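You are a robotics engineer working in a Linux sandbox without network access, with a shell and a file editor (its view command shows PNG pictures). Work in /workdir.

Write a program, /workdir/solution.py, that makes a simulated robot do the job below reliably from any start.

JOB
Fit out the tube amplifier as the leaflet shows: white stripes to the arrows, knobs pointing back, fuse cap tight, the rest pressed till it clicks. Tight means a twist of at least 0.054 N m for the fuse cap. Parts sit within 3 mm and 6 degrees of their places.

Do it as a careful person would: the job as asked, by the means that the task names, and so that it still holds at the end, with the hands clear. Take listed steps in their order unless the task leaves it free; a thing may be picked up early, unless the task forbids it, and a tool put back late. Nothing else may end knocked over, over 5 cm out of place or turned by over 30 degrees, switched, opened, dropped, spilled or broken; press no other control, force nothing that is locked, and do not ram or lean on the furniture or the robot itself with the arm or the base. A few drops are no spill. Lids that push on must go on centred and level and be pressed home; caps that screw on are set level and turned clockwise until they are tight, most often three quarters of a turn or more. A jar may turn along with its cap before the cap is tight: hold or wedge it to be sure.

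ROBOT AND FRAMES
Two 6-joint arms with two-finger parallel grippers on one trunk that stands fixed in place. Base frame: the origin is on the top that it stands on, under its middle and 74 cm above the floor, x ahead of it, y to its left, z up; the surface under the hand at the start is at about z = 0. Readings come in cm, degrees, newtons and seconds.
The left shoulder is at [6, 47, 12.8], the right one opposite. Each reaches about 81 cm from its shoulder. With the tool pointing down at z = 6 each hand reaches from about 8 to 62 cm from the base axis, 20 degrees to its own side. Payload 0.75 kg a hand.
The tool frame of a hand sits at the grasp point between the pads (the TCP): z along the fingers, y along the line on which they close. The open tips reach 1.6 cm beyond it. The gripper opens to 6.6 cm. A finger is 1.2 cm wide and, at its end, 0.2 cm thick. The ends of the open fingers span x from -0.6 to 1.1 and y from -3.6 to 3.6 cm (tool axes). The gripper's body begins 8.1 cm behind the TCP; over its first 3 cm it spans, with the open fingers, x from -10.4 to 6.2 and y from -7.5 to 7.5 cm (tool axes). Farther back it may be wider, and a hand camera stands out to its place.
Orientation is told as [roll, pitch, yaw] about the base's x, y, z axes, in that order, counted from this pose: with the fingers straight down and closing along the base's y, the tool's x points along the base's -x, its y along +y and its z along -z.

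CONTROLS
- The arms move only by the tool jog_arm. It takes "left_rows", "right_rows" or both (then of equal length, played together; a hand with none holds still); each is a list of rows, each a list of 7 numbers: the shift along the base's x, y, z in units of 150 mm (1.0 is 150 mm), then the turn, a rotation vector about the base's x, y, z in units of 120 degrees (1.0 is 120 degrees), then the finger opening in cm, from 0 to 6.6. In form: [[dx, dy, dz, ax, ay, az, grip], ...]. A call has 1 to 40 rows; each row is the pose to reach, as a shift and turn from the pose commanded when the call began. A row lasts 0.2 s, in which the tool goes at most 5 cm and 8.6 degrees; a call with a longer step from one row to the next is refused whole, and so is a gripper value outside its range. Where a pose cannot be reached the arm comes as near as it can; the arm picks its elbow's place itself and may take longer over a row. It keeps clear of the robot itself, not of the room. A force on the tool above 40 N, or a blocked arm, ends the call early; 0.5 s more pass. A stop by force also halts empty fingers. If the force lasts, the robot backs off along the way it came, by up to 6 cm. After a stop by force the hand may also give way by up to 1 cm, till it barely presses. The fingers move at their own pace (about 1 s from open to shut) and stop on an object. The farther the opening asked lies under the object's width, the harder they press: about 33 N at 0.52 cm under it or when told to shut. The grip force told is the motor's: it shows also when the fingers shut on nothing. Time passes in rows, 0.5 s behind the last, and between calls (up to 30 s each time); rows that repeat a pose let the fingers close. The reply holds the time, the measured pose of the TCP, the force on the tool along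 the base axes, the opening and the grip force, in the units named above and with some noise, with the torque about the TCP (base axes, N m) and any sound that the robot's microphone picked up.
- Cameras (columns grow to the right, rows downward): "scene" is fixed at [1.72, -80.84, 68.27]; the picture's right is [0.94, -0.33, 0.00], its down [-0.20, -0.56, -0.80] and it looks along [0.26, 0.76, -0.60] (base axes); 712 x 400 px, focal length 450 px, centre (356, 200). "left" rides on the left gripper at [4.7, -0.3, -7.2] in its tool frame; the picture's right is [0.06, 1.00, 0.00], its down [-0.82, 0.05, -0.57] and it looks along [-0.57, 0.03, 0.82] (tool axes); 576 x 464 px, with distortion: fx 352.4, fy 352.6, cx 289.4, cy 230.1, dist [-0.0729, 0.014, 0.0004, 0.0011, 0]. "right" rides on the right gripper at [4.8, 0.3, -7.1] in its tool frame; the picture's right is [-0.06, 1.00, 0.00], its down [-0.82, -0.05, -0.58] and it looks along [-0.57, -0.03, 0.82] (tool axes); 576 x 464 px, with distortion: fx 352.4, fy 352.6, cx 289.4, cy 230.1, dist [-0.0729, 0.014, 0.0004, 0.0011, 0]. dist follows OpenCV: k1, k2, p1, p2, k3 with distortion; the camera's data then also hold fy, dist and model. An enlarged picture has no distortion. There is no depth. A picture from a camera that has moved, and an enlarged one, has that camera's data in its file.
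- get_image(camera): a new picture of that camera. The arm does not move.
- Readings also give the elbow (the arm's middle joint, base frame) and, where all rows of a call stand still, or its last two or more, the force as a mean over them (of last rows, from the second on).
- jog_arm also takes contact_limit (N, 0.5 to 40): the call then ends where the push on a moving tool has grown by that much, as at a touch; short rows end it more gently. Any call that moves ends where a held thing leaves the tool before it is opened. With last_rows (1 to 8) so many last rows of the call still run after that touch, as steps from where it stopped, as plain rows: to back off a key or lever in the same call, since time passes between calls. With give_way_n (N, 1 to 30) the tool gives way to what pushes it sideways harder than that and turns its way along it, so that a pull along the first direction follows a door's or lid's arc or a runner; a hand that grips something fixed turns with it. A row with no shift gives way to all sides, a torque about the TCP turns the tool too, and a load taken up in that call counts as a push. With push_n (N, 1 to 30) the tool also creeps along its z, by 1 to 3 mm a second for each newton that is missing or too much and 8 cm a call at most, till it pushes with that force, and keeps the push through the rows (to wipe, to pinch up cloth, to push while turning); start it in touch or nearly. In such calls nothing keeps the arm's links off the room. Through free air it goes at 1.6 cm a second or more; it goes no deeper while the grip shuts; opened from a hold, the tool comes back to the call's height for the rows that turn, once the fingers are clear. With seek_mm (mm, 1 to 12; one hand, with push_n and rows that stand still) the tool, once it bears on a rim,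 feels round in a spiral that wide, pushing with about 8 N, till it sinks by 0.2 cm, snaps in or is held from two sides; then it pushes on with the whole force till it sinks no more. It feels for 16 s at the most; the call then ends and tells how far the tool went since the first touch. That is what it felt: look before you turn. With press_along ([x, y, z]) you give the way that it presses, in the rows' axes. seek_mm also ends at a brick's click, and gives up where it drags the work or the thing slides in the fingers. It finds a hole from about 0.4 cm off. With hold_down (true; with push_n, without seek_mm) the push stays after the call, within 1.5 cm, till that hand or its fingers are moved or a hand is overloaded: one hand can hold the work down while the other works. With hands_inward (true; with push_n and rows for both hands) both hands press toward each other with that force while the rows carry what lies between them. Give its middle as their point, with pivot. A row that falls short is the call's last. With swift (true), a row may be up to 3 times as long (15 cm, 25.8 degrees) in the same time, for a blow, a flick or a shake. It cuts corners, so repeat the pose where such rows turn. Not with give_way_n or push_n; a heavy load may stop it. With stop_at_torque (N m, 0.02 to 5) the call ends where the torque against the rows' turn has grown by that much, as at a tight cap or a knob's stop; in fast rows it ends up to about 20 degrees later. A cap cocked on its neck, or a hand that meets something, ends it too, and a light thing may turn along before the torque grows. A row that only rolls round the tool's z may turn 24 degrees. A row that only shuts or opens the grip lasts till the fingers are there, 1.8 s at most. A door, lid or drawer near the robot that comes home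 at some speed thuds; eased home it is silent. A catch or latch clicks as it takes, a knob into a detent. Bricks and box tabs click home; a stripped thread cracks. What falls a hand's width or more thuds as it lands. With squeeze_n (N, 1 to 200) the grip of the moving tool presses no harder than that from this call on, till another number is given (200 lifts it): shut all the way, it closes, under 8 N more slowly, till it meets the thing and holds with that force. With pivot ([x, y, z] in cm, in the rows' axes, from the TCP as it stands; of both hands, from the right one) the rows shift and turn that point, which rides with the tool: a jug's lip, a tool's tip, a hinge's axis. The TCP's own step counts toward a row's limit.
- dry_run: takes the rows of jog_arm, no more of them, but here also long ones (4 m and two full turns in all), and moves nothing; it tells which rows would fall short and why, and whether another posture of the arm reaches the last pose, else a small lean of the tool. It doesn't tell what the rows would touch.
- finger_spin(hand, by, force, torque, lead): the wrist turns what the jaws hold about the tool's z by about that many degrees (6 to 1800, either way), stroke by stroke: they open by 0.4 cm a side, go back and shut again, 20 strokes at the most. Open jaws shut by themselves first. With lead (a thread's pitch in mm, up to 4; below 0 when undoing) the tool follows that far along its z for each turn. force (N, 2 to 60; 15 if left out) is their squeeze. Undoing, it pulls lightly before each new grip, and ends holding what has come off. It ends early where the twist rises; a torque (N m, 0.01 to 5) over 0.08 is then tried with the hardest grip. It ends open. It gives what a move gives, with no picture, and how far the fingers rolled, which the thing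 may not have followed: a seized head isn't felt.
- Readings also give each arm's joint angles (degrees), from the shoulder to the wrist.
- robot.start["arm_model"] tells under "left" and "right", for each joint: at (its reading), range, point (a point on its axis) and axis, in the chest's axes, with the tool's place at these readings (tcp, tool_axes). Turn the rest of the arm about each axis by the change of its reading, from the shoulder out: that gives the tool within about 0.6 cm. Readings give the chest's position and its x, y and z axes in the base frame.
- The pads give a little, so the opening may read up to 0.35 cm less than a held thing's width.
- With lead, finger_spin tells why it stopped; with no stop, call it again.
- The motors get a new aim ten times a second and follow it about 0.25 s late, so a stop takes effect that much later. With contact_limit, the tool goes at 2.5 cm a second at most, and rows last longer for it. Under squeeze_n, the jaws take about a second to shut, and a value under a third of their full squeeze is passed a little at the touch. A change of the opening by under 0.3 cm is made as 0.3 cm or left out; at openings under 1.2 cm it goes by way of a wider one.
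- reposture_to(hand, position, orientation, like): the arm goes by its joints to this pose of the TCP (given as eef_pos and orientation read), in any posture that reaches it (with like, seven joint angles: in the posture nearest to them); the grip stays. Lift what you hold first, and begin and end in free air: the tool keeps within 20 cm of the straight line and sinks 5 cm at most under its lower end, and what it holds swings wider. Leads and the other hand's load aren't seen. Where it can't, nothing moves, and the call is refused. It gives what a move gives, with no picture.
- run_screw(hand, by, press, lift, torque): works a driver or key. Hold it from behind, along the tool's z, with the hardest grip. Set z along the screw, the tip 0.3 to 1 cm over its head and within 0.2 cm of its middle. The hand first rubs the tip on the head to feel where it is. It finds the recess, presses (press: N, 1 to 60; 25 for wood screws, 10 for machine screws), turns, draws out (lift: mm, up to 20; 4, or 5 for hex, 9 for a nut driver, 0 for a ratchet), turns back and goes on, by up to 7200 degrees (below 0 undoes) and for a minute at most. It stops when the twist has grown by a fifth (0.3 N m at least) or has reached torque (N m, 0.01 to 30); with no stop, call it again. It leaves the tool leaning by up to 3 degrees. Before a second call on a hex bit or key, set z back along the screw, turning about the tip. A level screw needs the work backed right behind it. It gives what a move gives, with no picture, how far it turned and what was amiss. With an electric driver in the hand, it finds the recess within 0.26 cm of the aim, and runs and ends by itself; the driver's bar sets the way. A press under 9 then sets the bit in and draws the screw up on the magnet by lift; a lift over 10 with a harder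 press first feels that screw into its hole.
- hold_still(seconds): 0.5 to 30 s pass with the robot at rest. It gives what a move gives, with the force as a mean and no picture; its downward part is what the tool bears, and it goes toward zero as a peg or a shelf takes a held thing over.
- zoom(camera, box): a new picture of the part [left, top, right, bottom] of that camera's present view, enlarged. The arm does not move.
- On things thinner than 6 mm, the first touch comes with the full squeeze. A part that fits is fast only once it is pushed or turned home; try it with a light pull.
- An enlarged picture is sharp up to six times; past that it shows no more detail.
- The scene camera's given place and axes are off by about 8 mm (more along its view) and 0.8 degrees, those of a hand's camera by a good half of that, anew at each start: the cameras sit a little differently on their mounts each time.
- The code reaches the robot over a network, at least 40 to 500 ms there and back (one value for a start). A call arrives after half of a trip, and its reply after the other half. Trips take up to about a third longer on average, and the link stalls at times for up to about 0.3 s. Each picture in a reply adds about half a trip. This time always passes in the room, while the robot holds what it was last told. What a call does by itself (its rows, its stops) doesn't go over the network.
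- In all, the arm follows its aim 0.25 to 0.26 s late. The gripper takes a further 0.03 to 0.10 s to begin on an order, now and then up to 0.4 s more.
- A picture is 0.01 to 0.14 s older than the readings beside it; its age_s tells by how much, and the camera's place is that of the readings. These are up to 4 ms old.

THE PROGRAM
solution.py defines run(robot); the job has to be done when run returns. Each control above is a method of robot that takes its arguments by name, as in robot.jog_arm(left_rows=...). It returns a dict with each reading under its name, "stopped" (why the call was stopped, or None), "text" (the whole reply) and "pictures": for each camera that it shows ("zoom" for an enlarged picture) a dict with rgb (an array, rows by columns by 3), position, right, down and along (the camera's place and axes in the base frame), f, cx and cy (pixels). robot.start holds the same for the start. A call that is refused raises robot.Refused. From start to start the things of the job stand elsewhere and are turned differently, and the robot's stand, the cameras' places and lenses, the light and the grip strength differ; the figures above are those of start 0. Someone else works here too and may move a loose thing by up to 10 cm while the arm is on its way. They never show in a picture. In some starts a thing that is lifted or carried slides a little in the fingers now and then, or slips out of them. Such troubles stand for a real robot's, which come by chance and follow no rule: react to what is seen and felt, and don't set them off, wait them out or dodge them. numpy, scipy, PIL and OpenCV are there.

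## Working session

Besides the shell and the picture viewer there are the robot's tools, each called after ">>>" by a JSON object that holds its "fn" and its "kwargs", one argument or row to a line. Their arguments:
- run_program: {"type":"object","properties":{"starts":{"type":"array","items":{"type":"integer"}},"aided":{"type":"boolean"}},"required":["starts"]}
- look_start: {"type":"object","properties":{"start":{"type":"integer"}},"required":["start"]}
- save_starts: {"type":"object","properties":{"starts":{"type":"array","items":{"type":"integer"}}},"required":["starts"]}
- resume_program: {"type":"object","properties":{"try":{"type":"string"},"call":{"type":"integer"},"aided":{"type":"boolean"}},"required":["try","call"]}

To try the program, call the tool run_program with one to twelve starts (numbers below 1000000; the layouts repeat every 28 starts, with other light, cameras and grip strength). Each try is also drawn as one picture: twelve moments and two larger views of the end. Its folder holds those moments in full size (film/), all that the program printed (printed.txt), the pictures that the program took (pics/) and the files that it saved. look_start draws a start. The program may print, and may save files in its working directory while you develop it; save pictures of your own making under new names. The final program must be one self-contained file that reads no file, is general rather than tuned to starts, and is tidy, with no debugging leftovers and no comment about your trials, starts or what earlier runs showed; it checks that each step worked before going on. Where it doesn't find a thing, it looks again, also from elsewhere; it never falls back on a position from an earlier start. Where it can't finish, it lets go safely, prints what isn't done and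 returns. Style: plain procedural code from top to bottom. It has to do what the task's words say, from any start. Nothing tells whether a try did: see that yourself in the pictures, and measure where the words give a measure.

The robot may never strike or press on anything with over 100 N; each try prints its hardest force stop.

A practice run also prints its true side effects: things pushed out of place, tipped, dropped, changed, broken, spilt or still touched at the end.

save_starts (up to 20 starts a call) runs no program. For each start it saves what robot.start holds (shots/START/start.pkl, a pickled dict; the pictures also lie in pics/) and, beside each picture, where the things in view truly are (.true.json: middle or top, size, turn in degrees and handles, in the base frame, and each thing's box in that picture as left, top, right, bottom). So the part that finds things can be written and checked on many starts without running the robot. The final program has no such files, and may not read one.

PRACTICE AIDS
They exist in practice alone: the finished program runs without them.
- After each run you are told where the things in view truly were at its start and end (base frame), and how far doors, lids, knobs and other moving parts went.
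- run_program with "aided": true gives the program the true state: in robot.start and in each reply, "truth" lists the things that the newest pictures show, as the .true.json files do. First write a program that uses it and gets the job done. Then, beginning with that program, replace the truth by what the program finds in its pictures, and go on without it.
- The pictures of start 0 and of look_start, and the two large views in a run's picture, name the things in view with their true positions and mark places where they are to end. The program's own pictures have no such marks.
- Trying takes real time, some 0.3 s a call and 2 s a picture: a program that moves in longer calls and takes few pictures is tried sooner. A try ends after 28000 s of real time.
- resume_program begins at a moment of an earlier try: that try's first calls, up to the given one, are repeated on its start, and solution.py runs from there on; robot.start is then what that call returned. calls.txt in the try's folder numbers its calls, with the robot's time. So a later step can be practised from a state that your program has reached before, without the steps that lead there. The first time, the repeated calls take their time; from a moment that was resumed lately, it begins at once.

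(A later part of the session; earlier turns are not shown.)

```bash
cd /workdir && cat src/10_looking.py src/11_planning.py
```

```text
# ---------------------------------------------------------------- looking for parts

TABLE_SPOTS = np.c_[(*grid(np.arange(-4, 66, 0.7), np.arange(-55, 55, 0.7), [0]),)]
SEARCH_ORDER = ('capacitor', 'rectifier', 'power', 'shield', 'preamp', 'jewel', 'knob', 'cap')  # the plainest first


def new_part(kind, pose):
    return {'kind': kind, 'pose': pose, 'holder': None, 'in_tool': None, 'fitted': False}


def fitted_solids():
    return [solid for part in world['parts'] if part['fitted'] for solid in part_solids(part['kind'], part['pose'])]


def standing_solids():
    """What hides the table: the robot's stand, the chassis with what is on it, and the leaflet."""
    leaflet = leaflet_solid(world['leaflet'] @ shift(-0.5, 0, 0), 23.5)
    return robot_stand() + chassis_solids(world['chassis']) + fitted_solids() + [leaflet]


def survey(pictures):
    """Find the leaflet, the block and all the parts that are still loose."""
    world.update(block=None, parts=[part for part in world['parts'] if part['fitted']])
    views = [weigh_colours(picture, robot_stand() + chassis_solids(world['chassis']) + fitted_solids()) for picture in pictures]
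    (leaflet, leaflet_fit), (block, block_fit) = find_leaflet(views), find_block(views)
    if min(leaflet_fit, block_fit) < 0.3:
        raise Setback('the leaflet or the block is not to be seen')
    world.update(leaflet=leaflet, block=block)
    world['fixtures'] = chassis_solids(world['chassis']) + [leaflet_solid(leaflet, 22), block_solid(block)]
    missing = [kind for kind, _, _ in JOBS]
    for part in world['parts']:
        missing.remove(part['kind'])
    views = [weigh_colours(picture, standing_solids()) for picture in pictures]
    for kind in sorted(set(missing) - {'fuse'}, key=SEARCH_ORDER.index):
        for _ in range(missing.count(kind)):
            pose, fit = find_resting(kind, views, TABLE_SPOTS)
            if fit > 0.35:
                world['parts'].append(new_part(kind, pose))
                for view in views:
                    covered = outline_mask(view, carry(pose, part_balls(kind)), 0.3)
                    view['evidence'][covered], view['open'][covered] = 0, False
                    view['solids'] += part_solids(kind, pose)
    if 'fuse' in missing:
        ends = block @ shift([-7.6, 7.6], 0, 0.4)
        world['parts'].append(new_part('fuse', ends[length(ends[:, :3, 3]).argmin()]))


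def direction(slant, azimuth):
    return np.stack(np.broadcast_arrays(np.sin(slant) * np.cos(azimuth), np.sin(slant) * np.sin(azimuth), np.cos(slant)), -1)


def view_part(hand, part, wished, earlier=(), border=1.0):
    """An enlarged picture of a part from as near to one of the wished directions as can be, unlike the earlier ones."""
    kind, pose = part['kind'], pose_of(part)
    target, balls = apply(pose, middle_of(kind)), arm_balls(OTHER[hand])
    slant, azimuth, distance = grid(np.arange(0, 101, 10) * DEG, np.arange(0, 360, 15) * DEG, (19, 26, 36))
    ways = direction(slant, azimuth)
    heights = np.linspace(max(outline(kind)[0][0], 0), outline(kind)[0][-1], 6)
    points = apply(pose, np.outer(heights, (0, 0, 1)))
    sights = unit((target + ways * distance[:, None])[:, None] - points)
    along = ((balls[:, :3] - points[:, None]) * sights[:, :, None]).sum(-1)
    aside = np.square(balls[:, :3] - points[:, None]).sum(-1) - along ** 2
    blocked = ((aside < np.square(balls[:, 3] + 0.5)) & (along > 0.3) & (along < distance[:, None, None])).any(-1)
    rays = points[:, None] + sights[:, :, None] * np.arange(1.5, 20)[:, None]
    blocked |= gap_at(rays, surroundings(without=[part])).min(-1) < 0.6
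    cost = 2.5 * angle_between(ways[:, None], np.reshape(wished, (-1, 3))).min(1) + 4 * blocked.mean(1) + 0.03 * distance
    for picture in earlier:
        cost += 10 * np.maximum(np.abs(ways @ unit(picture['pose'][:3, 3] - target)) - 0.55, 0)
    eye, roll = grid(np.arange(len(ways)), np.arange(0, 360, 30) * DEG)
    q, ok = joints_for(hand, cameras_looking(target, distance[eye], slant[eye], azimuth[eye], roll) @ inverse(world[hand]['mount']))
    q = q[ok][np.argsort((cost[eye] + 0.15 * length(q - world[hand]['q']))[ok])]
    for some in np.array_split(q, len(q) // 150 + 1):
        for goal in some[clearance(hand, some, surroundings(), OPEN) > 2][:2]:
            way = find_way(hand, world[hand]['q'], goal)
            if way is not None:
                follow(hand, way)
                return take_picture(hand, target, size_of(kind) + border)
    raise Setback(f'the {hand} camera cannot get a view of the {kind}')


def rest(hand):
    """Take an empty hand out of the way, with its fingers open."""
    if np.abs(world[hand]['q'] - REST).max() > 5 * DEG:
        travel(hand, REST)
    if world[hand]['grip'] < OPEN:
        set_fingers(hand, OPEN)


def ring_of_directions(slant, pose=np.eye(4)):
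    return direction(slant, np.arange(0, 360, 10) * DEG) @ pose[:3, :3].T


def nearest_hand(part):
    """The hand on whose side a part is, once the other one is out of its way."""
    hand = 'left' if part['pose'][Y, 3] > 0 else 'right'
    rest(OTHER[hand])
    if world[hand]['grip'] < OPEN:
        rest(hand)
    return hand


def measure_resting(part):
    """Look closely at a part that rests somewhere: whether it is still there, just how it lies, where its mark is."""
    kind, solids, hand = part['kind'], surroundings(without=[part]), nearest_hand(part)
    lying = abs(part['pose'][Z, Z]) < 0.9
    pictures = [view_part(hand, part, ring_of_directions(0 if lying else 35 * DEG), border=2.5)]
    ends = np.array([part['pose'][:3, Z], -part['pose'][:3, Z]])
    wished = unit(ends + (0, 0, 1)) if kind == 'shield' and lying else ring_of_directions(45 * DEG)
    pictures.append(view_part(hand, part, wished, pictures, border=2.5))
    guesses = [shift(x, y, 0) @ part['pose'] for x, y in zip(*grid((-0.5, 0, 0.5), (-0.5, 0, 0.5)))] if kind == 'fuse' else []
    if kind != 'fuse':
        neighbours = [s for other in world['parts'] if other is not part for s in part_solids(other['kind'], other['pose'])]
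        views = [weigh_colours(picture, standing_solids() + neighbours) for picture in pictures]
        near = length(TABLE_SPOTS[:, :2] - apply(part['pose'], middle_of(kind))[:2]) < 2.2
        pose, fit = find_resting(kind, views, TABLE_SPOTS[near])
        if fit < 0.3:
            raise Setback(f'the {kind} is no longer where it was seen')
        guesses = [pose, turned_over(kind, pose)] if kind == 'preamp' and lying else [pose]
    fits = [fit_edges(kind, guess, pictures, free_on_top(0.25), solids) for guess in guesses]
    pose, fit = max(fits, key=lambda found: found[1] + (copper_stem(found[0], pictures) if kind == 'preamp' else 0))
    if fit < 0.45:
        raise Setback(f'the {kind} is no longer where it was seen')
    for _ in range(2 if kind == 'shield' else 0):
        if abs(small_hole(pose, pictures)) < 0.03:
            pictures.append(view_part(hand, part, unit(ends + (0, 0, 0.7)), border=2.5))
    if kind == 'shield' and small_hole(pose, pictures) < 0:
        pose = turned_over(kind, pose)
    part['pose'] = pose
    print('  rest fit', round(fit, 2), truth_of(part))  # DEBUG
    for _ in range(3 if kind in MARKS else 0):
        angle = find_mark(kind, pose, pictures, solids)
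        if angle is not None:
            part['pose'] = pose @ turn(Z, angle)
            break
        pictures.append(view_part(hand, part, unit(np.outer((-1, 1), pose[:3, Y]) + (0, 0, 0.8)) if lying else ring_of_directions(55 * DEG), pictures))


def measure_held(part):
    """Have the free hand's camera look at a held part, and note how it sits in the fingers."""
    kind, holder = part['kind'], part['holder']
    hand, pose, solids = OTHER[holder], pose_of(part), surroundings()
    if world[hand]['grip'] < OPEN:
        set_fingers(hand, OPEN)
    slant = (45 if kind == 'knob' else 80) * DEG
    wished = direction(slant, np.array([-35, 35]) * DEG) @ pose[:3, :3].T if kind in MARKS else ring_of_directions(slant, pose)
    pictures = [view_part(hand, part, wished)]
    pictures.append(view_part(hand, part, ring_of_directions(slant, pose), pictures))
    pictures.append(take_picture(holder, apply(pose, middle_of(kind)), size_of(kind) + 1))
    rest(hand)
    tool = tool_pose(holder)
    for picture in pictures:
        picture['pose'] = tool @ inverse(tool_pose(holder, picture['stance'][holder][0])) @ picture['pose']
    for doubt in (0.25, 0.25, 0.6, 0.6):
        pose, fit = fit_edges(kind, pose_of(part), pictures, free_in_fingers(tool, doubt), solids)
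        if fit > 0.6:
            break
    if fit < 0.4:
        raise Setback(f'the {kind} is not to be made out in the fingers')
    angle = find_mark(kind, pose, pictures, solids, 52 * DEG) if kind in MARKS else None
    part['mark_seen'] |= angle is not None
    before = pose_of(part)  # DEBUG
    part['in_tool'] = inverse(tool) @ pose @ turn(Z, angle or 0)
    print('  held', round(fit, 2), angle and round(angle / DEG, 1), dif(before, pose), truth_of(part))  # DEBUG


def measure_standing(part, seat):
    """Look at a part that has been left in its seat, and note how high and how upright it stands."""
    kind, solids, hand = part['kind'], surroundings(without=[part]), nearest_hand(part)
    pictures = []
    for _ in range(2):
        pictures.append(view_part(hand, part, ring_of_directions((45 if kind == 'knob' else 65) * DEG), pictures))
    pose, fit = fit_edges(kind, part['pose'], pictures, np.diag([2 * DEG, 2 * DEG, 0, 0.1, 0.1, 0.3]), solids)
    if fit < 0.4:
        raise Setback(f'the {kind} is not to be seen in its seat')
    part['pose'] = pose @ turn(Z, kind in MARKS and find_mark(kind, pose, pictures, solids) or 0)
    print('  stands', round(fit, 2), dif(seat, part['pose']), truth_of(part))  # DEBUG


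# ---------------------------------------------------------------- choosing grasps
# A grasp is the tool's pose in the part's frame. Those of a kind form a grid: the height at which the
# pads meet the part, the tool's tilt away from coming down the axis, and its turn about the axis.

GRIP_HEIGHTS = {'capacitor': (2, 3.3, 4.6, 5.8), 'rectifier': (1.1, 5.7, 9.2), 'power': (1, 3.2, 4.8, 6.4),
                'preamp': (0.8, 1.6, 2.5, 3.4), 'shield': (0.9, 2.2, 3.6, 5), 'fuse': (0.4, 1.0, 1.6, 2.2, 2.8),
                'cap': (1.3, 2.1), 'jewel': (0.95,), 'knob': (1.5,)}
TILTS, TURNS = np.arange(-165, 181, 15) * DEG, np.arange(0, 360, 15) * DEG
SPARE = 1.2  # how much wider than a part the fingers open
BACK_OFF = 5.0  # from how far the fingers go straight up to a part
HOVER = 1.4  # how high over its first touch a part is measured
MOST_LEAN = {'cap': 10}  # degrees from the vertical at which a hand may fit a part
HAND_OVER_COST, HOPELESS = 2.5, 1000.0
SET_DOWN_COST = {kind: 6.0 if kind in ('cap', 'jewel', 'knob') else 14.0 for kind in OUTLINES}


def grasps_of(kind):
    """All grasps of a kind, the widths that they grip, and how ill they suit the part itself."""
    if kind not in world['grasps']:
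        height, tilt, azimuth = grid(GRIP_HEIGHTS[kind], TILTS, TURNS)
        radius = radius_at(kind, height)
        beyond = np.clip(radius - 0.45, 0.25, 0.8)
        grasps = turn(Z, azimuth) @ shift(0, 0, height) @ turn(Y, np.pi + tilt) @ shift(0, 0, beyond - FINGER_TIP)
        cost = np.zeros(len(grasps))
        for i in range(0, len(grasps), len(TURNS)):
            gap = gap_between(carry(grasps[i], gripper_balls(2 * radius[i])), part_balls(kind))
            body = gap_between(carry(grasps[i], BODY_BALLS), part_balls(kind))
            cost[i:i + len(TURNS)] = 0 if gap > -0.12 and body > 0.8 else HOPELESS
        world['grasps'][kind] = grasps, 2 * radius, cost
    return world['grasps'][kind]


def pinches_of(kind):
    """Shallow grasps for getting a part out of a tight spot, from the side or end to end, and their widths."""
    heights = outline(kind)[0]
    ends = (0.4, heights[-1] - 1.2) if kind in ('preamp', 'shield') else ()
    height, tilt, azimuth = grid(GRIP_HEIGHTS[kind] + ends, TILTS, np.arange(0, 360, 10) * DEG)
    grasps, widths = turn(Z, azimuth) @ shift(0, 0, height) @ turn(Y, np.pi + tilt), 2 * radius_at(kind, height)
    if np.ptp(heights) < OPEN - 0.5:
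        azimuth, side, aside = grid(np.arange(0, 360, 10) * DEG, (-90 * DEG, 90 * DEG), (-0.4, -0.2, 0, 0.2, 0.4))
        lengthwise = shift(*middle_of(kind)) @ turn(Z, azimuth) @ turn(X, side) @ shift(aside - 0.1, 0, 0)
        grasps, widths = np.vstack([grasps, lengthwise]), np.r_[widths, np.full(len(side), np.ptp(heights))]
    grasps = grasps @ shift(0, 0, 0.3 - FINGER_TIP)
    clear = gap_between(carry(grasps, BODY_BALLS), part_balls(kind)) > 0.8
    for width in np.unique(widths):
        clear[widths == width] &= gap_between(carry(grasps[widths == width], finger_balls(width)), part_balls(kind)) > -0.12
    return grasps[clear], widths[clear]


def reach_costs(hand, tools, openings, solids, moves, least_gap=0.12):
    """The cost of having the open hand at each tool pose and at each of the moves' (n, 3) offsets from it."""
    q, ok = joints_for(hand, tools)
    gap, margin = np.full(len(tools), 4.0), joint_margin(q)
    for move in [np.zeros(3)] + moves:
        moved, reached = joints_for(hand, shift(*move.T) @ tools)
        ok &= reached & (np.abs(moved - q).max(-1) < 45 * DEG)
        margin = np.minimum(margin, joint_margin(moved))
        for opening in np.unique(openings[ok]):
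            some = np.flatnonzero(ok & (openings == opening))
            gap[some] = np.minimum(gap[some], clearance(hand, moved[some], solids, opening, other=False))
        ok &= gap > least_gap
    awkward = np.maximum(1 - margin / (12 * DEG), 0) + np.maximum(1 - q[:, 4] / (30 * DEG), 0)
    for tried in world['tried']:
        awkward += 2 * np.exp(-np.square(difference(tried, tools) / np.repeat((0.6, 4), 3)).sum(-1))
    return np.where(ok & (margin > 2 * DEG), 0.4 / np.maximum(gap - least_gap + 0.12, 0.1) + 1.5 * awkward, HOPELESS)


def pick_costs(hand, tools, openings, solids, most_roll=0.3, least_gap=0.12):
    """The cost of taking a resting part up, or of setting one down, with each of the tool poses."""
    back, up = -tools[:, :3, Z], np.array([0, 0, 1.0])
    closing, lean = np.abs(tools[:, Z, Y]), angle_between(back, up)
    cost = np.full(len(tools), HOPELESS)
    some = (closing < most_roll) & (lean < 92 * DEG)
    if some.any():
        cost[some] = reach_costs(hand, tools[some], openings[some], solids, [2 * back[some], BACK_OFF * back[some], 4 * up], least_gap)
    return cost + 2 * closing + 0.5 * lean ** 2


def fit_costs(hand, kind, tools, widths, solids):
    """The cost of bringing a part home with each of the tool poses."""
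    back, up = -tools[:, :3, Z], np.array([0, 0, 1.0])
    lean = angle_between(back, up)
    cost = np.full(len(tools), HOPELESS)
    some = lean < MOST_LEAN.get(kind, 92) * DEG
    rise = (ENTRY[kind] + HOVER) * up
    if some.any():
        cost[some] = reach_costs(hand, tools[some], widths[some] + SPARE, solids, [rise / 2, rise, 3 * back[some]])
    return cost + 1.5 * lean ** 2


def crowding(grasp, width, grasps, widths):
    """The cost of passing a part from one grasp to each of the others."""
    giver, gap = carry(grasp, gripper_balls(width + SPARE / 2)), np.zeros(len(grasps))
    for other in np.unique(widths):
        gap[widths == other] = gap_between(carry(grasps[widths == other], gripper_balls(other + SPARE / 2)), giver)
    return np.where(gap > 0.3, HAND_OVER_COST + 0.8 / np.maximum(gap, 0.1), HOPELESS)


def passing_costs(kind):
    """The cost of passing a part from each of its grasps to each other one."""
    if kind not in world['passes']:
        grasps, widths, misfit = grasps_of(kind)
        costs = np.full((len(grasps), len(grasps)), HOPELESS, np.float16)
        for first in np.flatnonzero(misfit == 0)[::len(TURNS)]:
            row = crowding(grasps[first], widths[first], grasps, widths).reshape(-1, len(TURNS))
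            costs[first:first + len(TURNS)] = [np.roll(row, step, 1).ravel() for step in range(len(TURNS))]
        world['passes'] = {kind: costs}
    return world['passes'][kind]


def any_turn(costs):
    """For each grasp, the least cost of those that differ from it only by a turn about the part's axis."""
    return np.repeat(costs.reshape(-1, len(TURNS)).min(1), len(TURNS))


def costs_to_go(part, job):
    """For each hand and grasp, the least cost of getting the part home from there."""
    kind, solids = part['kind'], surroundings(without=[part])
    grasps, widths, misfit = grasps_of(kind)
    to_go = {hand: fit_costs(hand, kind, seat_of(job) @ grasps, widths, solids) + misfit for hand in HANDS}
    if kind not in MARKS:
        to_go = {hand: any_turn(to_go[hand]) for hand in HANDS}
    for _ in range(3):
        for hand in HANDS:
            useful = to_go[OTHER[hand]] < HOPELESS
            if useful.any():
                passed = (passing_costs(kind)[:, useful] + np.float32(to_go[OTHER[hand]][useful])).min(1)
                to_go[hand] = np.minimum(to_go[hand], passed + misfit)
    return to_go


def meeting(giver, held, taken, kind, widths):
    """A pose in free air at which one hand can take a part over from the other, or None."""
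    count, taker, solids = 2500, OTHER[giver], surroundings()
    poses = frame(Rotation.random(count, RANDOM).as_matrix(), RANDOM.uniform((18, -12, 18), (46, 12, 36), (count, 3)))
    poses = poses @ shift(*-middle_of(kind))
    stances = [(giver, held, widths[0]), (taker, taken, widths[1])]
    stances += [(hand, grasp @ shift(0, 0, -6), width) for hand, grasp, width in stances]
    q, ok = zip(*(joints_for(hand, poses @ grasp) for hand, grasp, _ in stances))
    q = np.array(q)
    ease = np.minimum(joint_margin(q).min(0), q[..., 4].min(0) - 15 * DEG)
    some = np.flatnonzero(np.all(ok, 0) & (ease > 4 * DEG) & (np.abs(q[:2] - q[2:]).max((0, 2)) < 40 * DEG))
    cost = 0.08 * poses[:, Z, 3] - 3 * np.minimum(ease, 20 * DEG) + 0.15 * length(q[:2] - REST).sum(0)
    some = some[np.argsort(cost[some])[:60]]
    if len(some) == 0:
        return None
    balls = [arm_balls(hand, joints[some], width + SPARE) for (hand, _, width), joints in zip(stances, q)]
    clear = gap_to_solids(carry(poses[some], part_balls(kind)), solids) > 2.5
    for i, (hand, _, width) in enumerate(stances):
        clear &= clearance(hand, q[i][some], solids, width + SPARE, other=False) > 2
        clear &= gap_between(balls[i][:, -ARM_BALL_COUNT:], balls[1 - i % 2]) > 1.5
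    return poses[some[clear][0]] if clear.any() else None
```

```bash
cd /workdir && cat src/12_handling.py src/13_seating.py src/14_job.py dev/e13.py
```

```text
# ---------------------------------------------------------------- handling

PADS = np.array([0, 0, 1.0])  # where the fingers bear on a part, in the tool frame
NO_FURTHER = {'left': 0, 'right': 0}  # the costs to go where any grasp will do


def centred(in_tool):
    """A part's pose in the tool frame once the pads have squared it up between them."""
    axis, spot = in_tool[:3, Z], apply(in_tool, (0, 0, apply(inverse(in_tool), PADS)[Z]))
    if abs(axis[Y]) > 0.7:
        return in_tool
    square = nudge(np.r_[np.cross(axis, unit(axis * (1, 0, 1))), 0, 0, 0])
    return shift(spot[X], 0, spot[Z]) @ square @ shift(*-spot) @ in_tool


def reach_for(hand, pose):
    q = joints_for(hand, pose)[0]
    if joint_margin(q) < -3 * DEG:
        raise Setback(f'the {hand} arm does not reach there')
    travel(hand, q)


def ease_to(hand, goal, stride=0.8):
    """Go a short way in a straight line and settle there; meeting anything is a setback."""
    reply = glide(hand, goal, stride)
    if reply['stopped'] or settle(hand, goal, within=0.08, tries=3) > 0.4:
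        raise Setback(f'the {hand} hand was held up on its way')


def close_on(hand, part, grasp, width, spare=SPARE):
    """Go up to a part, make sure of its pose with the hand's own camera, and shut the fingers on it."""
    kind, pose = part['kind'], pose_of(part)
    world['tried'].append(pose @ grasp)
    set_fingers(hand, width + SPARE)
    reach_for(hand, pose @ grasp @ shift(0, 0, -BACK_OFF))
    picture = take_picture(hand, apply(pose, middle_of(kind)), size_of(kind) + 1)
    pose = pose_of(part)
    freedom = free_on_top(0.1) if part['holder'] is None else free_in_fingers(tool_pose(part['holder']), 0.05)
    seen, fit = fit_edges(kind, pose, [picture], freedom, surroundings(without=[part]))
    print('  relook', round(fit, 2), difference(pose, seen)[3:].round(2))  # DEBUG
    if fit < 0.4:
        raise Setback(f'the {kind} is not where it was')
    try:
        if spare < SPARE:
            set_fingers(hand, width + spare)
        ease_to(hand, seen @ grasp @ shift(0, 0, -2.5))
        ease_to(hand, seen @ grasp)
        held = set_fingers(hand, 0)
        if not max(width - 0.6, width / 2) < held < width + 0.6:
            raise Setback(f'the fingers shut to {held:.1f} cm, which is not the {kind}')
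    except Setback:
        set_fingers(hand, width + spare)
        glide(hand, seen @ grasp @ shift(0, 0, -BACK_OFF))
        raise
    part.update(holder=hand, width=held, mark_seen=False, in_tool=centred(inverse(tool_pose(hand)) @ seen))


def let_go(hand, back=BACK_OFF):
    """Open the fingers a little and draw them back along themselves."""
    set_fingers(hand, world[hand]['width'] + SPARE)
    glide(hand, tool_pose(hand) @ shift(0, 0, -back), stride=1.0)


def best_pick(kind, pose, solids, to_go=NO_FURTHER):
    """The least cost of getting a resting part home, and the hand, grasp, width and spare opening to begin with."""
    grasps, widths, misfit = grasps_of(kind)
    choices = []
    for hand in HANDS:
        costs = pick_costs(hand, pose @ grasps, widths + SPARE, solids) + np.minimum(to_go[hand], misfit + SET_DOWN_COST[kind])
        choices.append((costs.min(), hand, grasps[costs.argmin()], widths[costs.argmin()], SPARE))
    if min(choice[0] for choice in choices) > SET_DOWN_COST[kind] + 2:
        grasps, widths = pinches_of(kind)
        for hand in HANDS:
            costs = pick_costs(hand, pose @ grasps, widths + SPARE / 2, solids, 0.55, -0.15) + SET_DOWN_COST[kind] + 2
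            choices.append((costs.min(), hand, grasps[costs.argmin()], widths[costs.argmin()], SPARE / 2))
    return min(choices, key=lambda choice: choice[0])


def pick_up(part, to_go=NO_FURTHER):
    cost, hand, *grip = best_pick(part['kind'], part['pose'], surroundings(without=[part]), to_go)
    if cost >= HOPELESS:
        raise Setback(f"there is no way to take the {part['kind']}")
    print('  pick', hand, describe(grip[0]), grip[2], cost.round(1))  # DEBUG
    rest(OTHER[hand])
    close_on(hand, part, *grip)
    glide(hand, shift(0, 0, 4) @ tool_pose(hand), stride=0.8)


def set_down(part, to_go=NO_FURTHER):
    """Lay a held part on a free spot of the table, so that it is easy to take anew."""
    kind, hand, solids, count = part['kind'], part['holder'], surroundings(), 4000
    spots = TABLE_SPOTS[(np.abs(TABLE_SPOTS[:, :2] - (28, 0)) < (22, 32)).all(1)]
    spots = spots[gap_at(spots + (0, 0, 1), solids) > min(size_of(kind) + 1.5, 3.9)]
    rests = rest_poses(kind)
    headings, spins = turn(Z, RANDOM.uniform(0, 2 * np.pi, (2, count)))
    poses = shift(*RANDOM.choice(spots, count).T) @ headings @ RANDOM.choice(rests, count) @ spins
    poses = poses[gap_to_solids(carry(poses, part_balls(kind)), solids) > 1.5]
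    costs = pick_costs(hand, poses @ inverse(part['in_tool']), np.full(len(poses), part['width'] + SPARE), solids, 0.55)
    some = np.argsort(costs + 0.05 * np.abs(poses[:, Y, 3]) + RANDOM.uniform(0, 1, len(poses)))[:16]
    if costs[some].min() >= HOPELESS:
        raise Setback(f'there is no place to set the {kind} down')
    solids += [solid for job in JOBS for solid in part_solids(job[0], seat_of(job))]
    pose = poses[min(some, key=lambda i: costs[i] + min(best_pick(kind, poses[i], solids, to_go)[0], 100))]
    print('  set down', pose[:3, 3], pose[Z, Z].round(1))  # DEBUG
    rest(OTHER[hand])
    reach_for(hand, shift(0, 0, 4) @ pose @ inverse(part['in_tool']))
    measure_held(part)
    ease_to(hand, over(part, pose, 0.8))
    press(hand, over(part, pose, 0), apply(part['in_tool'], middle_of(kind)), 7)
    ease_off(hand)
    part.update(holder=None, pose=pose)
    let_go(hand)


def taking_costs(part, to_go):
    """The cost of getting a held part home through the other hand, for each grasp of that hand."""
    grasps, widths, _ = grasps_of(part['kind'])
    return crowding(inverse(part['in_tool']), part['width'], grasps, widths) + to_go[OTHER[part['holder']]]


def hand_over(part, to_go):
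    """Pass a held part to the other hand; tells whether there was a way to."""
    kind, giver = part['kind'], part['holder']
    taker, (grasps, widths, _) = OTHER[giver], grasps_of(kind)
    for measured in (False, True):
        costs = taking_costs(part, to_go)
        for best in np.argsort(costs)[:12]:
            place = meeting(giver, inverse(part['in_tool']), grasps[best], kind, (part['width'], widths[best]))
            if place is not None and costs[best] < HOPELESS:
                break
        else:
            return False
        rest(taker)
        reach_for(giver, place @ inverse(part['in_tool']))
        if not measured:
            measure_held(part)
    print('  pass', taker, describe(grasps[best]), costs[best].round(1), place[:3, 3].round())  # DEBUG
    close_on(taker, part, grasps[best], widths[best])
    let_go(giver, 6)
    rest(giver)
    return True


def show_mark(part):
    """Hold a part up in free air with its mark towards the other hand's camera, and measure it there."""
    kind, hand = part['kind'], part['holder']
    for azimuth, roll in zip(RANDOM.normal(0, 20 * DEG, 20), RANDOM.uniform(0, 2 * np.pi, 20)):
        viewer = cameras_looking(middle_of(kind), 20, 70 * DEG, azimuth, roll) @ inverse(world[OTHER[hand]]['mount'])
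        place = meeting(hand, inverse(part['in_tool']), viewer, kind, (part['width'], OPEN))
        if place is not None:
            reach_for(hand, place @ inverse(part['in_tool']))
            measure_held(part)
            break
    if not part['mark_seen']:
        part['in_tool'] = part['in_tool'] @ turn(Z, 100 * DEG)


def best_seat(part, job):
    """The cost of fitting a held part as it is held, and its seat, turned to suit the arm where that is free."""
    kind = part['kind']
    seats = seat_of(job) @ turn(Z, np.zeros(1) if kind in MARKS else TURNS)
    costs = fit_costs(part['holder'], kind, seats @ inverse(part['in_tool']), np.full(len(seats), part['width']), surroundings())
    return costs.min(), seats[costs.argmin()]


def bring_over(part, job):
    """Get a part into a hand that can fit it and hold it, measured, over its seat; gives the seat."""
    kind, to_go = part['kind'], costs_to_go(part, job)
    for _ in range(8):
        if part['holder'] is None:
            measure_resting(part)
            pick_up(part, to_go)
        cost, seat = best_seat(part, job)
        passing, setting_down = taking_costs(part, to_go).min(), SET_DOWN_COST[kind]
        if cost < min(passing, setting_down):
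            planned = over(part, seat, ENTRY[kind] + HOVER)
            print('  hover', part['holder'], cost.round(1), (joints_for(part['holder'], planned)[0] / DEG).round())  # DEBUG
            rest(OTHER[part['holder']])
            reach_for(part['holder'], planned)
            measure_held(part)
            change = difference(planned, over(part, seat, ENTRY[kind] + HOVER))
            if kind in MARKS and not part['mark_seen']:
                show_mark(part)
            elif length(change[:3]) < 12 * DEG and length(change[3:]) < 0.8:
                return seat
        elif passing > setting_down or not hand_over(part, to_go):
            set_down(part, to_go)
    raise Setback(f'no grasp of the {kind} that would fit it has come about')


# ---------------------------------------------------------------- seating

STANDS = {'capacitor': 0.75, 'rectifier': 0.75, 'power': 0.75, 'preamp': 0.4, 'shield': 3.0, 'jewel': 0.5,
          'knob': 0.85}  # how high over its seat a part can be let go without toppling


def over(part, seat, height, aside=(0, 0)):
    """The tool pose that holds a part over its seat."""
    return shift(*aside, height) @ seat @ inverse(part['in_tool'])


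def lower_end(part):
    return np.array([0, 0, outline(part['kind'])[0][0]])


def from_seat(part, seat):
    """How far the lower end of a part is from where it is to be."""
    return apply(pose_of(part), lower_end(part)) - apply(seat, lower_end(part))


def press(hand, home, point, most, until=-0.8):
    """Push a point of the tool straight down towards where a pose puts it; once it bears, it may slide sideways.

    It stops at a click, at the force `most` or at the height `until`, and leaves the push on.
    """
    arm, clicks = world[hand], world['clicks']
    trace = []  # DEBUG
    for _ in range(45):
        now = apply(tool_pose(hand), point)
        off, push = now - apply(home, point), arm['force'][Z]
        trace.append(f'{off[Z]:.2f}:{push:.0f}' + ('' if length(off[:2]) < 0.1 else f'({length(off[:2]):.2f})'))  # DEBUG
        if world['clicks'] > clicks or push > most or off[Z] < until:
            break
        step, more = np.clip((off[Z] - until) / 4, 0.25, 0.8), 0.0
        if push > 4:
            home, step, more = shift(*off[:2], 0) @ home, 0.06, 2.5
        strain = arm['strain'] + strain_for(hand, now, np.array([0, 0, -more]))
        if jog(hand, [joints_for(hand, shift(0, 0, off[Z] - step) @ home)[0]] * REST_ROWS, strain)['cut_short']:
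            break
    print('  ', ' '.join(trace), 'CLICK' * (world['clicks'] > clicks))  # DEBUG


def ease_off(hand):
    jog(hand, [world[hand]['q']] * 2 * REST_ROWS)


def find_way_in(part, seat):
    """Dab a held part down at the likeliest spot not yet tried until it sinks in instead of landing on a rim."""
    hand, entry, end = part['holder'], ENTRY[part['kind']], apply(part['in_tool'], lower_end(part))
    spots = np.c_[(*grid(np.arange(-0.4, 0.41, 0.04), np.arange(-0.4, 0.41, 0.04)),)]
    caught = np.exp(-(length(spots[:, None] - spots) / 0.12) ** 2)
    belief = (1 + (length(spots) / 0.13) ** 2) ** -2
    for _ in range(12):
        aside = spots[(caught @ belief).argmax()]
        if settle(hand, over(part, seat, entry + 0.25, aside), 0.07, end, tries=4) > 0.4:
            raise Setback(f"the {part['kind']} is held up over its seat")
        press(hand, over(part, seat, 0, aside), end, 7 if part['kind'] == 'fuse' else 10, entry - 0.4)
        off = from_seat(part, seat)
        print('     dab', aside, off)  # DEBUG
        if off[Z] < entry - 0.25:
            return
        belief = belief * (1 - 0.85 * np.exp(-(length(spots - off[:2]) / 0.12) ** 2))
        glide(hand, over(part, seat, entry + 0.25, off[:2]))
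    raise Setback(f"the {part['kind']} does not find its way in")


def push_in(part, seat, most, until=-0.8):
    """Go on down with a part that has found its way in."""
    home = over(part, seat, 0, from_seat(part, seat)[:2])
    press(part['holder'], home, apply(part['in_tool'], lower_end(part)), most, until)
    ease_off(part['holder'])


def leave(part):
    """Let go of a part where it is in its seat."""
    hand = part['holder']
    part.update(holder=None, pose=pose_of(part))
    let_go(hand, 3)
    return hand


def press_on_top(part):
    """Press a part that stands loose in its seat home with the fingertips."""
    kind = part['kind']
    opening = {'shield': 1.7, 'jewel': 0}.get(kind, 0.8)
    heights, radii = outline(kind)
    top = apply(part['pose'], (0, 0, heights[radii >= opening / 2].max()))
    tilt, azimuth = grid(np.arange(-45, 46, 15) * DEG, TURNS)
    corner = np.c_[0.1 - 0.55 * np.sign(tilt), 0 * tilt, np.full(len(tilt), FINGER_TIP)]
    tools = shift(*top) @ turn(Z, azimuth) @ turn(Y, np.pi + tilt) @ shift(*-corner.T)
    rises = [np.array([0, 0, rise]) for rise in (-0.5, 3.0)]
    costs = np.array([reach_costs(hand, tools, 0 * tilt + opening, surroundings(without=[part]), rises) + 4 * tilt ** 2 for hand in HANDS])
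    side, best = np.unravel_index(costs.argmin(), costs.shape)
    if costs[side, best] >= HOPELESS:
        raise Setback(f'there is no way to press on the {kind}')
    hand = HANDS[side]
    world['tried'].append(tools[best])
    print('  top', hand, round(tilt[best] / DEG), costs[side, best].round(1))  # DEBUG
    rest(OTHER[hand])
    reach_for(hand, shift(0, 0, 3) @ tools[best])
    set_fingers(hand, opening)
    ease_to(hand, shift(0, 0, 0.7) @ tools[best])
    press(hand, tools[best], corner[best], 37, -1.3)
    ease_off(hand)
    glide(hand, shift(0, 0, 3) @ tools[best])


def press_home(part, seat):
    """Push a part in till it clicks; if it binds or slides in the fingers, let go and press on its top."""
    kind, clicks = part['kind'], world['clicks']
    find_way_in(part, seat)
    if world['clicks'] == clicks:
        push_in(part, seat, 29)
    if world['clicks'] == clicks:
        measure_held(part)
        off = from_seat(part, seat)
        print('  no click at', off)  # DEBUG
        if off[Z] > STANDS[kind] or length(off[:2]) > 0.4:
            raise Setback(f'the {kind} stops {off[Z]:.1f} cm over its seat')
    ease_off(part['holder'])
    leave(part)
    for _ in range(3):
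        if world['clicks'] == clicks:
            measure_standing(part, seat)
            press_on_top(part)
    if world['clicks'] == clicks:
        raise Setback(f'the {kind} does not click')


def drop_in(part, seat):
    find_way_in(part, seat)
    push_in(part, seat, 6, 0.15)
    if from_seat(part, seat)[Z] > 0.8:
        raise Setback(f"the {part['kind']} sticks on its way in")
    leave(part)


def screw_on(part, seat):
    find_way_in(part, seat)
    push_in(part, seat, 8)
    checkpoint('capon')  # DEBUG
    raise KeyError


# ---------------------------------------------------------------- the job

def choose_part(kind):
    """Of the loose parts of a kind, the one that is held or else the easiest to take."""
    loose = [part for part in world['parts'] if part['kind'] == kind and not part['fitted']]
    if not loose:
        raise Setback(f'no loose {kind} is to be seen')
    return min(loose, key=lambda part: -1 if part['holder'] else best_pick(kind, part['pose'], surroundings([part]))[0])


def clear_the_way(job):
    """Move aside any loose part that could no longer be taken once the job's part stands in its seat."""
    for part in [part for part in world['parts'] if not part['fitted']]:
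        kind, solids = part['kind'], surroundings([part])
        later = solids + part_solids(job[0], seat_of(job))
        if best_pick(kind, part['pose'], later)[0] >= HOPELESS > best_pick(kind, part['pose'], solids)[0]:
            measure_resting(part)
            pick_up(part)
            set_down(part)


def do_job(job):
    """Fetch a part, fit it and make sure that it is home."""
    if all(part['holder'] is None for part in world['parts']):
        clear_the_way(job)
    part = choose_part(job[0])
    seat = bring_over(part, job)
    checkpoint(f'hover{JOBS.index(job)}')  # DEBUG
    {'fuse': drop_in, 'cap': screw_on}.get(job[0], press_home)(part, seat)
    part['pose'] = seat
    measure_standing(part, seat)
    part.update(pose=seat, fitted=True)


def recover():
    """After a setback: carry on with a part that is still held, else take stock of the table anew."""
    for hand in HANDS:
        ease_off(hand)
    if all(part['holder'] is None for part in world['parts']):
        for hand in HANDS:
            rest(hand)
        survey(photograph_table('left') + photograph_table('right'))


def run(robot):
    begin(robot)
    overview = photograph_table('left') + photograph_table('right')
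    calibrate_on_chassis(overview)
    survey(overview)
    for job in JOBS:
        world['tried'] = []
        checkpoint(f'job{JOBS.index(job)}')  # DEBUG
        for attempt in range(4):
            print('==', JOBS.index(job), job[0])  # DEBUG
            try:
                if attempt:
                    recover()
                do_job(job)
                break
            except (Setback, robot.Refused) as setback:
                print(f'{job[0]}: {setback}')
        else:
            return
    for hand in HANDS:
        rest(hand)
def screw_on(part,seat):
    hand=part['holder']; R=world['robot']
    find_way_in(part,seat); push_in(part,seat,8)
    take_picture(hand,apply(seat,middle_of('cap')),3); print(truth_of(part),from_seat(part,seat),world[hand]['q']/DEG)
    checkpoint('capon')
def measure_standing(*a): pass
def experiment(robot):
    begin(robot)
    overview = photograph_table('left') + photograph_table('right')
    calibrate_on_chassis(overview); survey(overview)
    for n in (8,9): print('==',n); do_job(JOBS[n])
```

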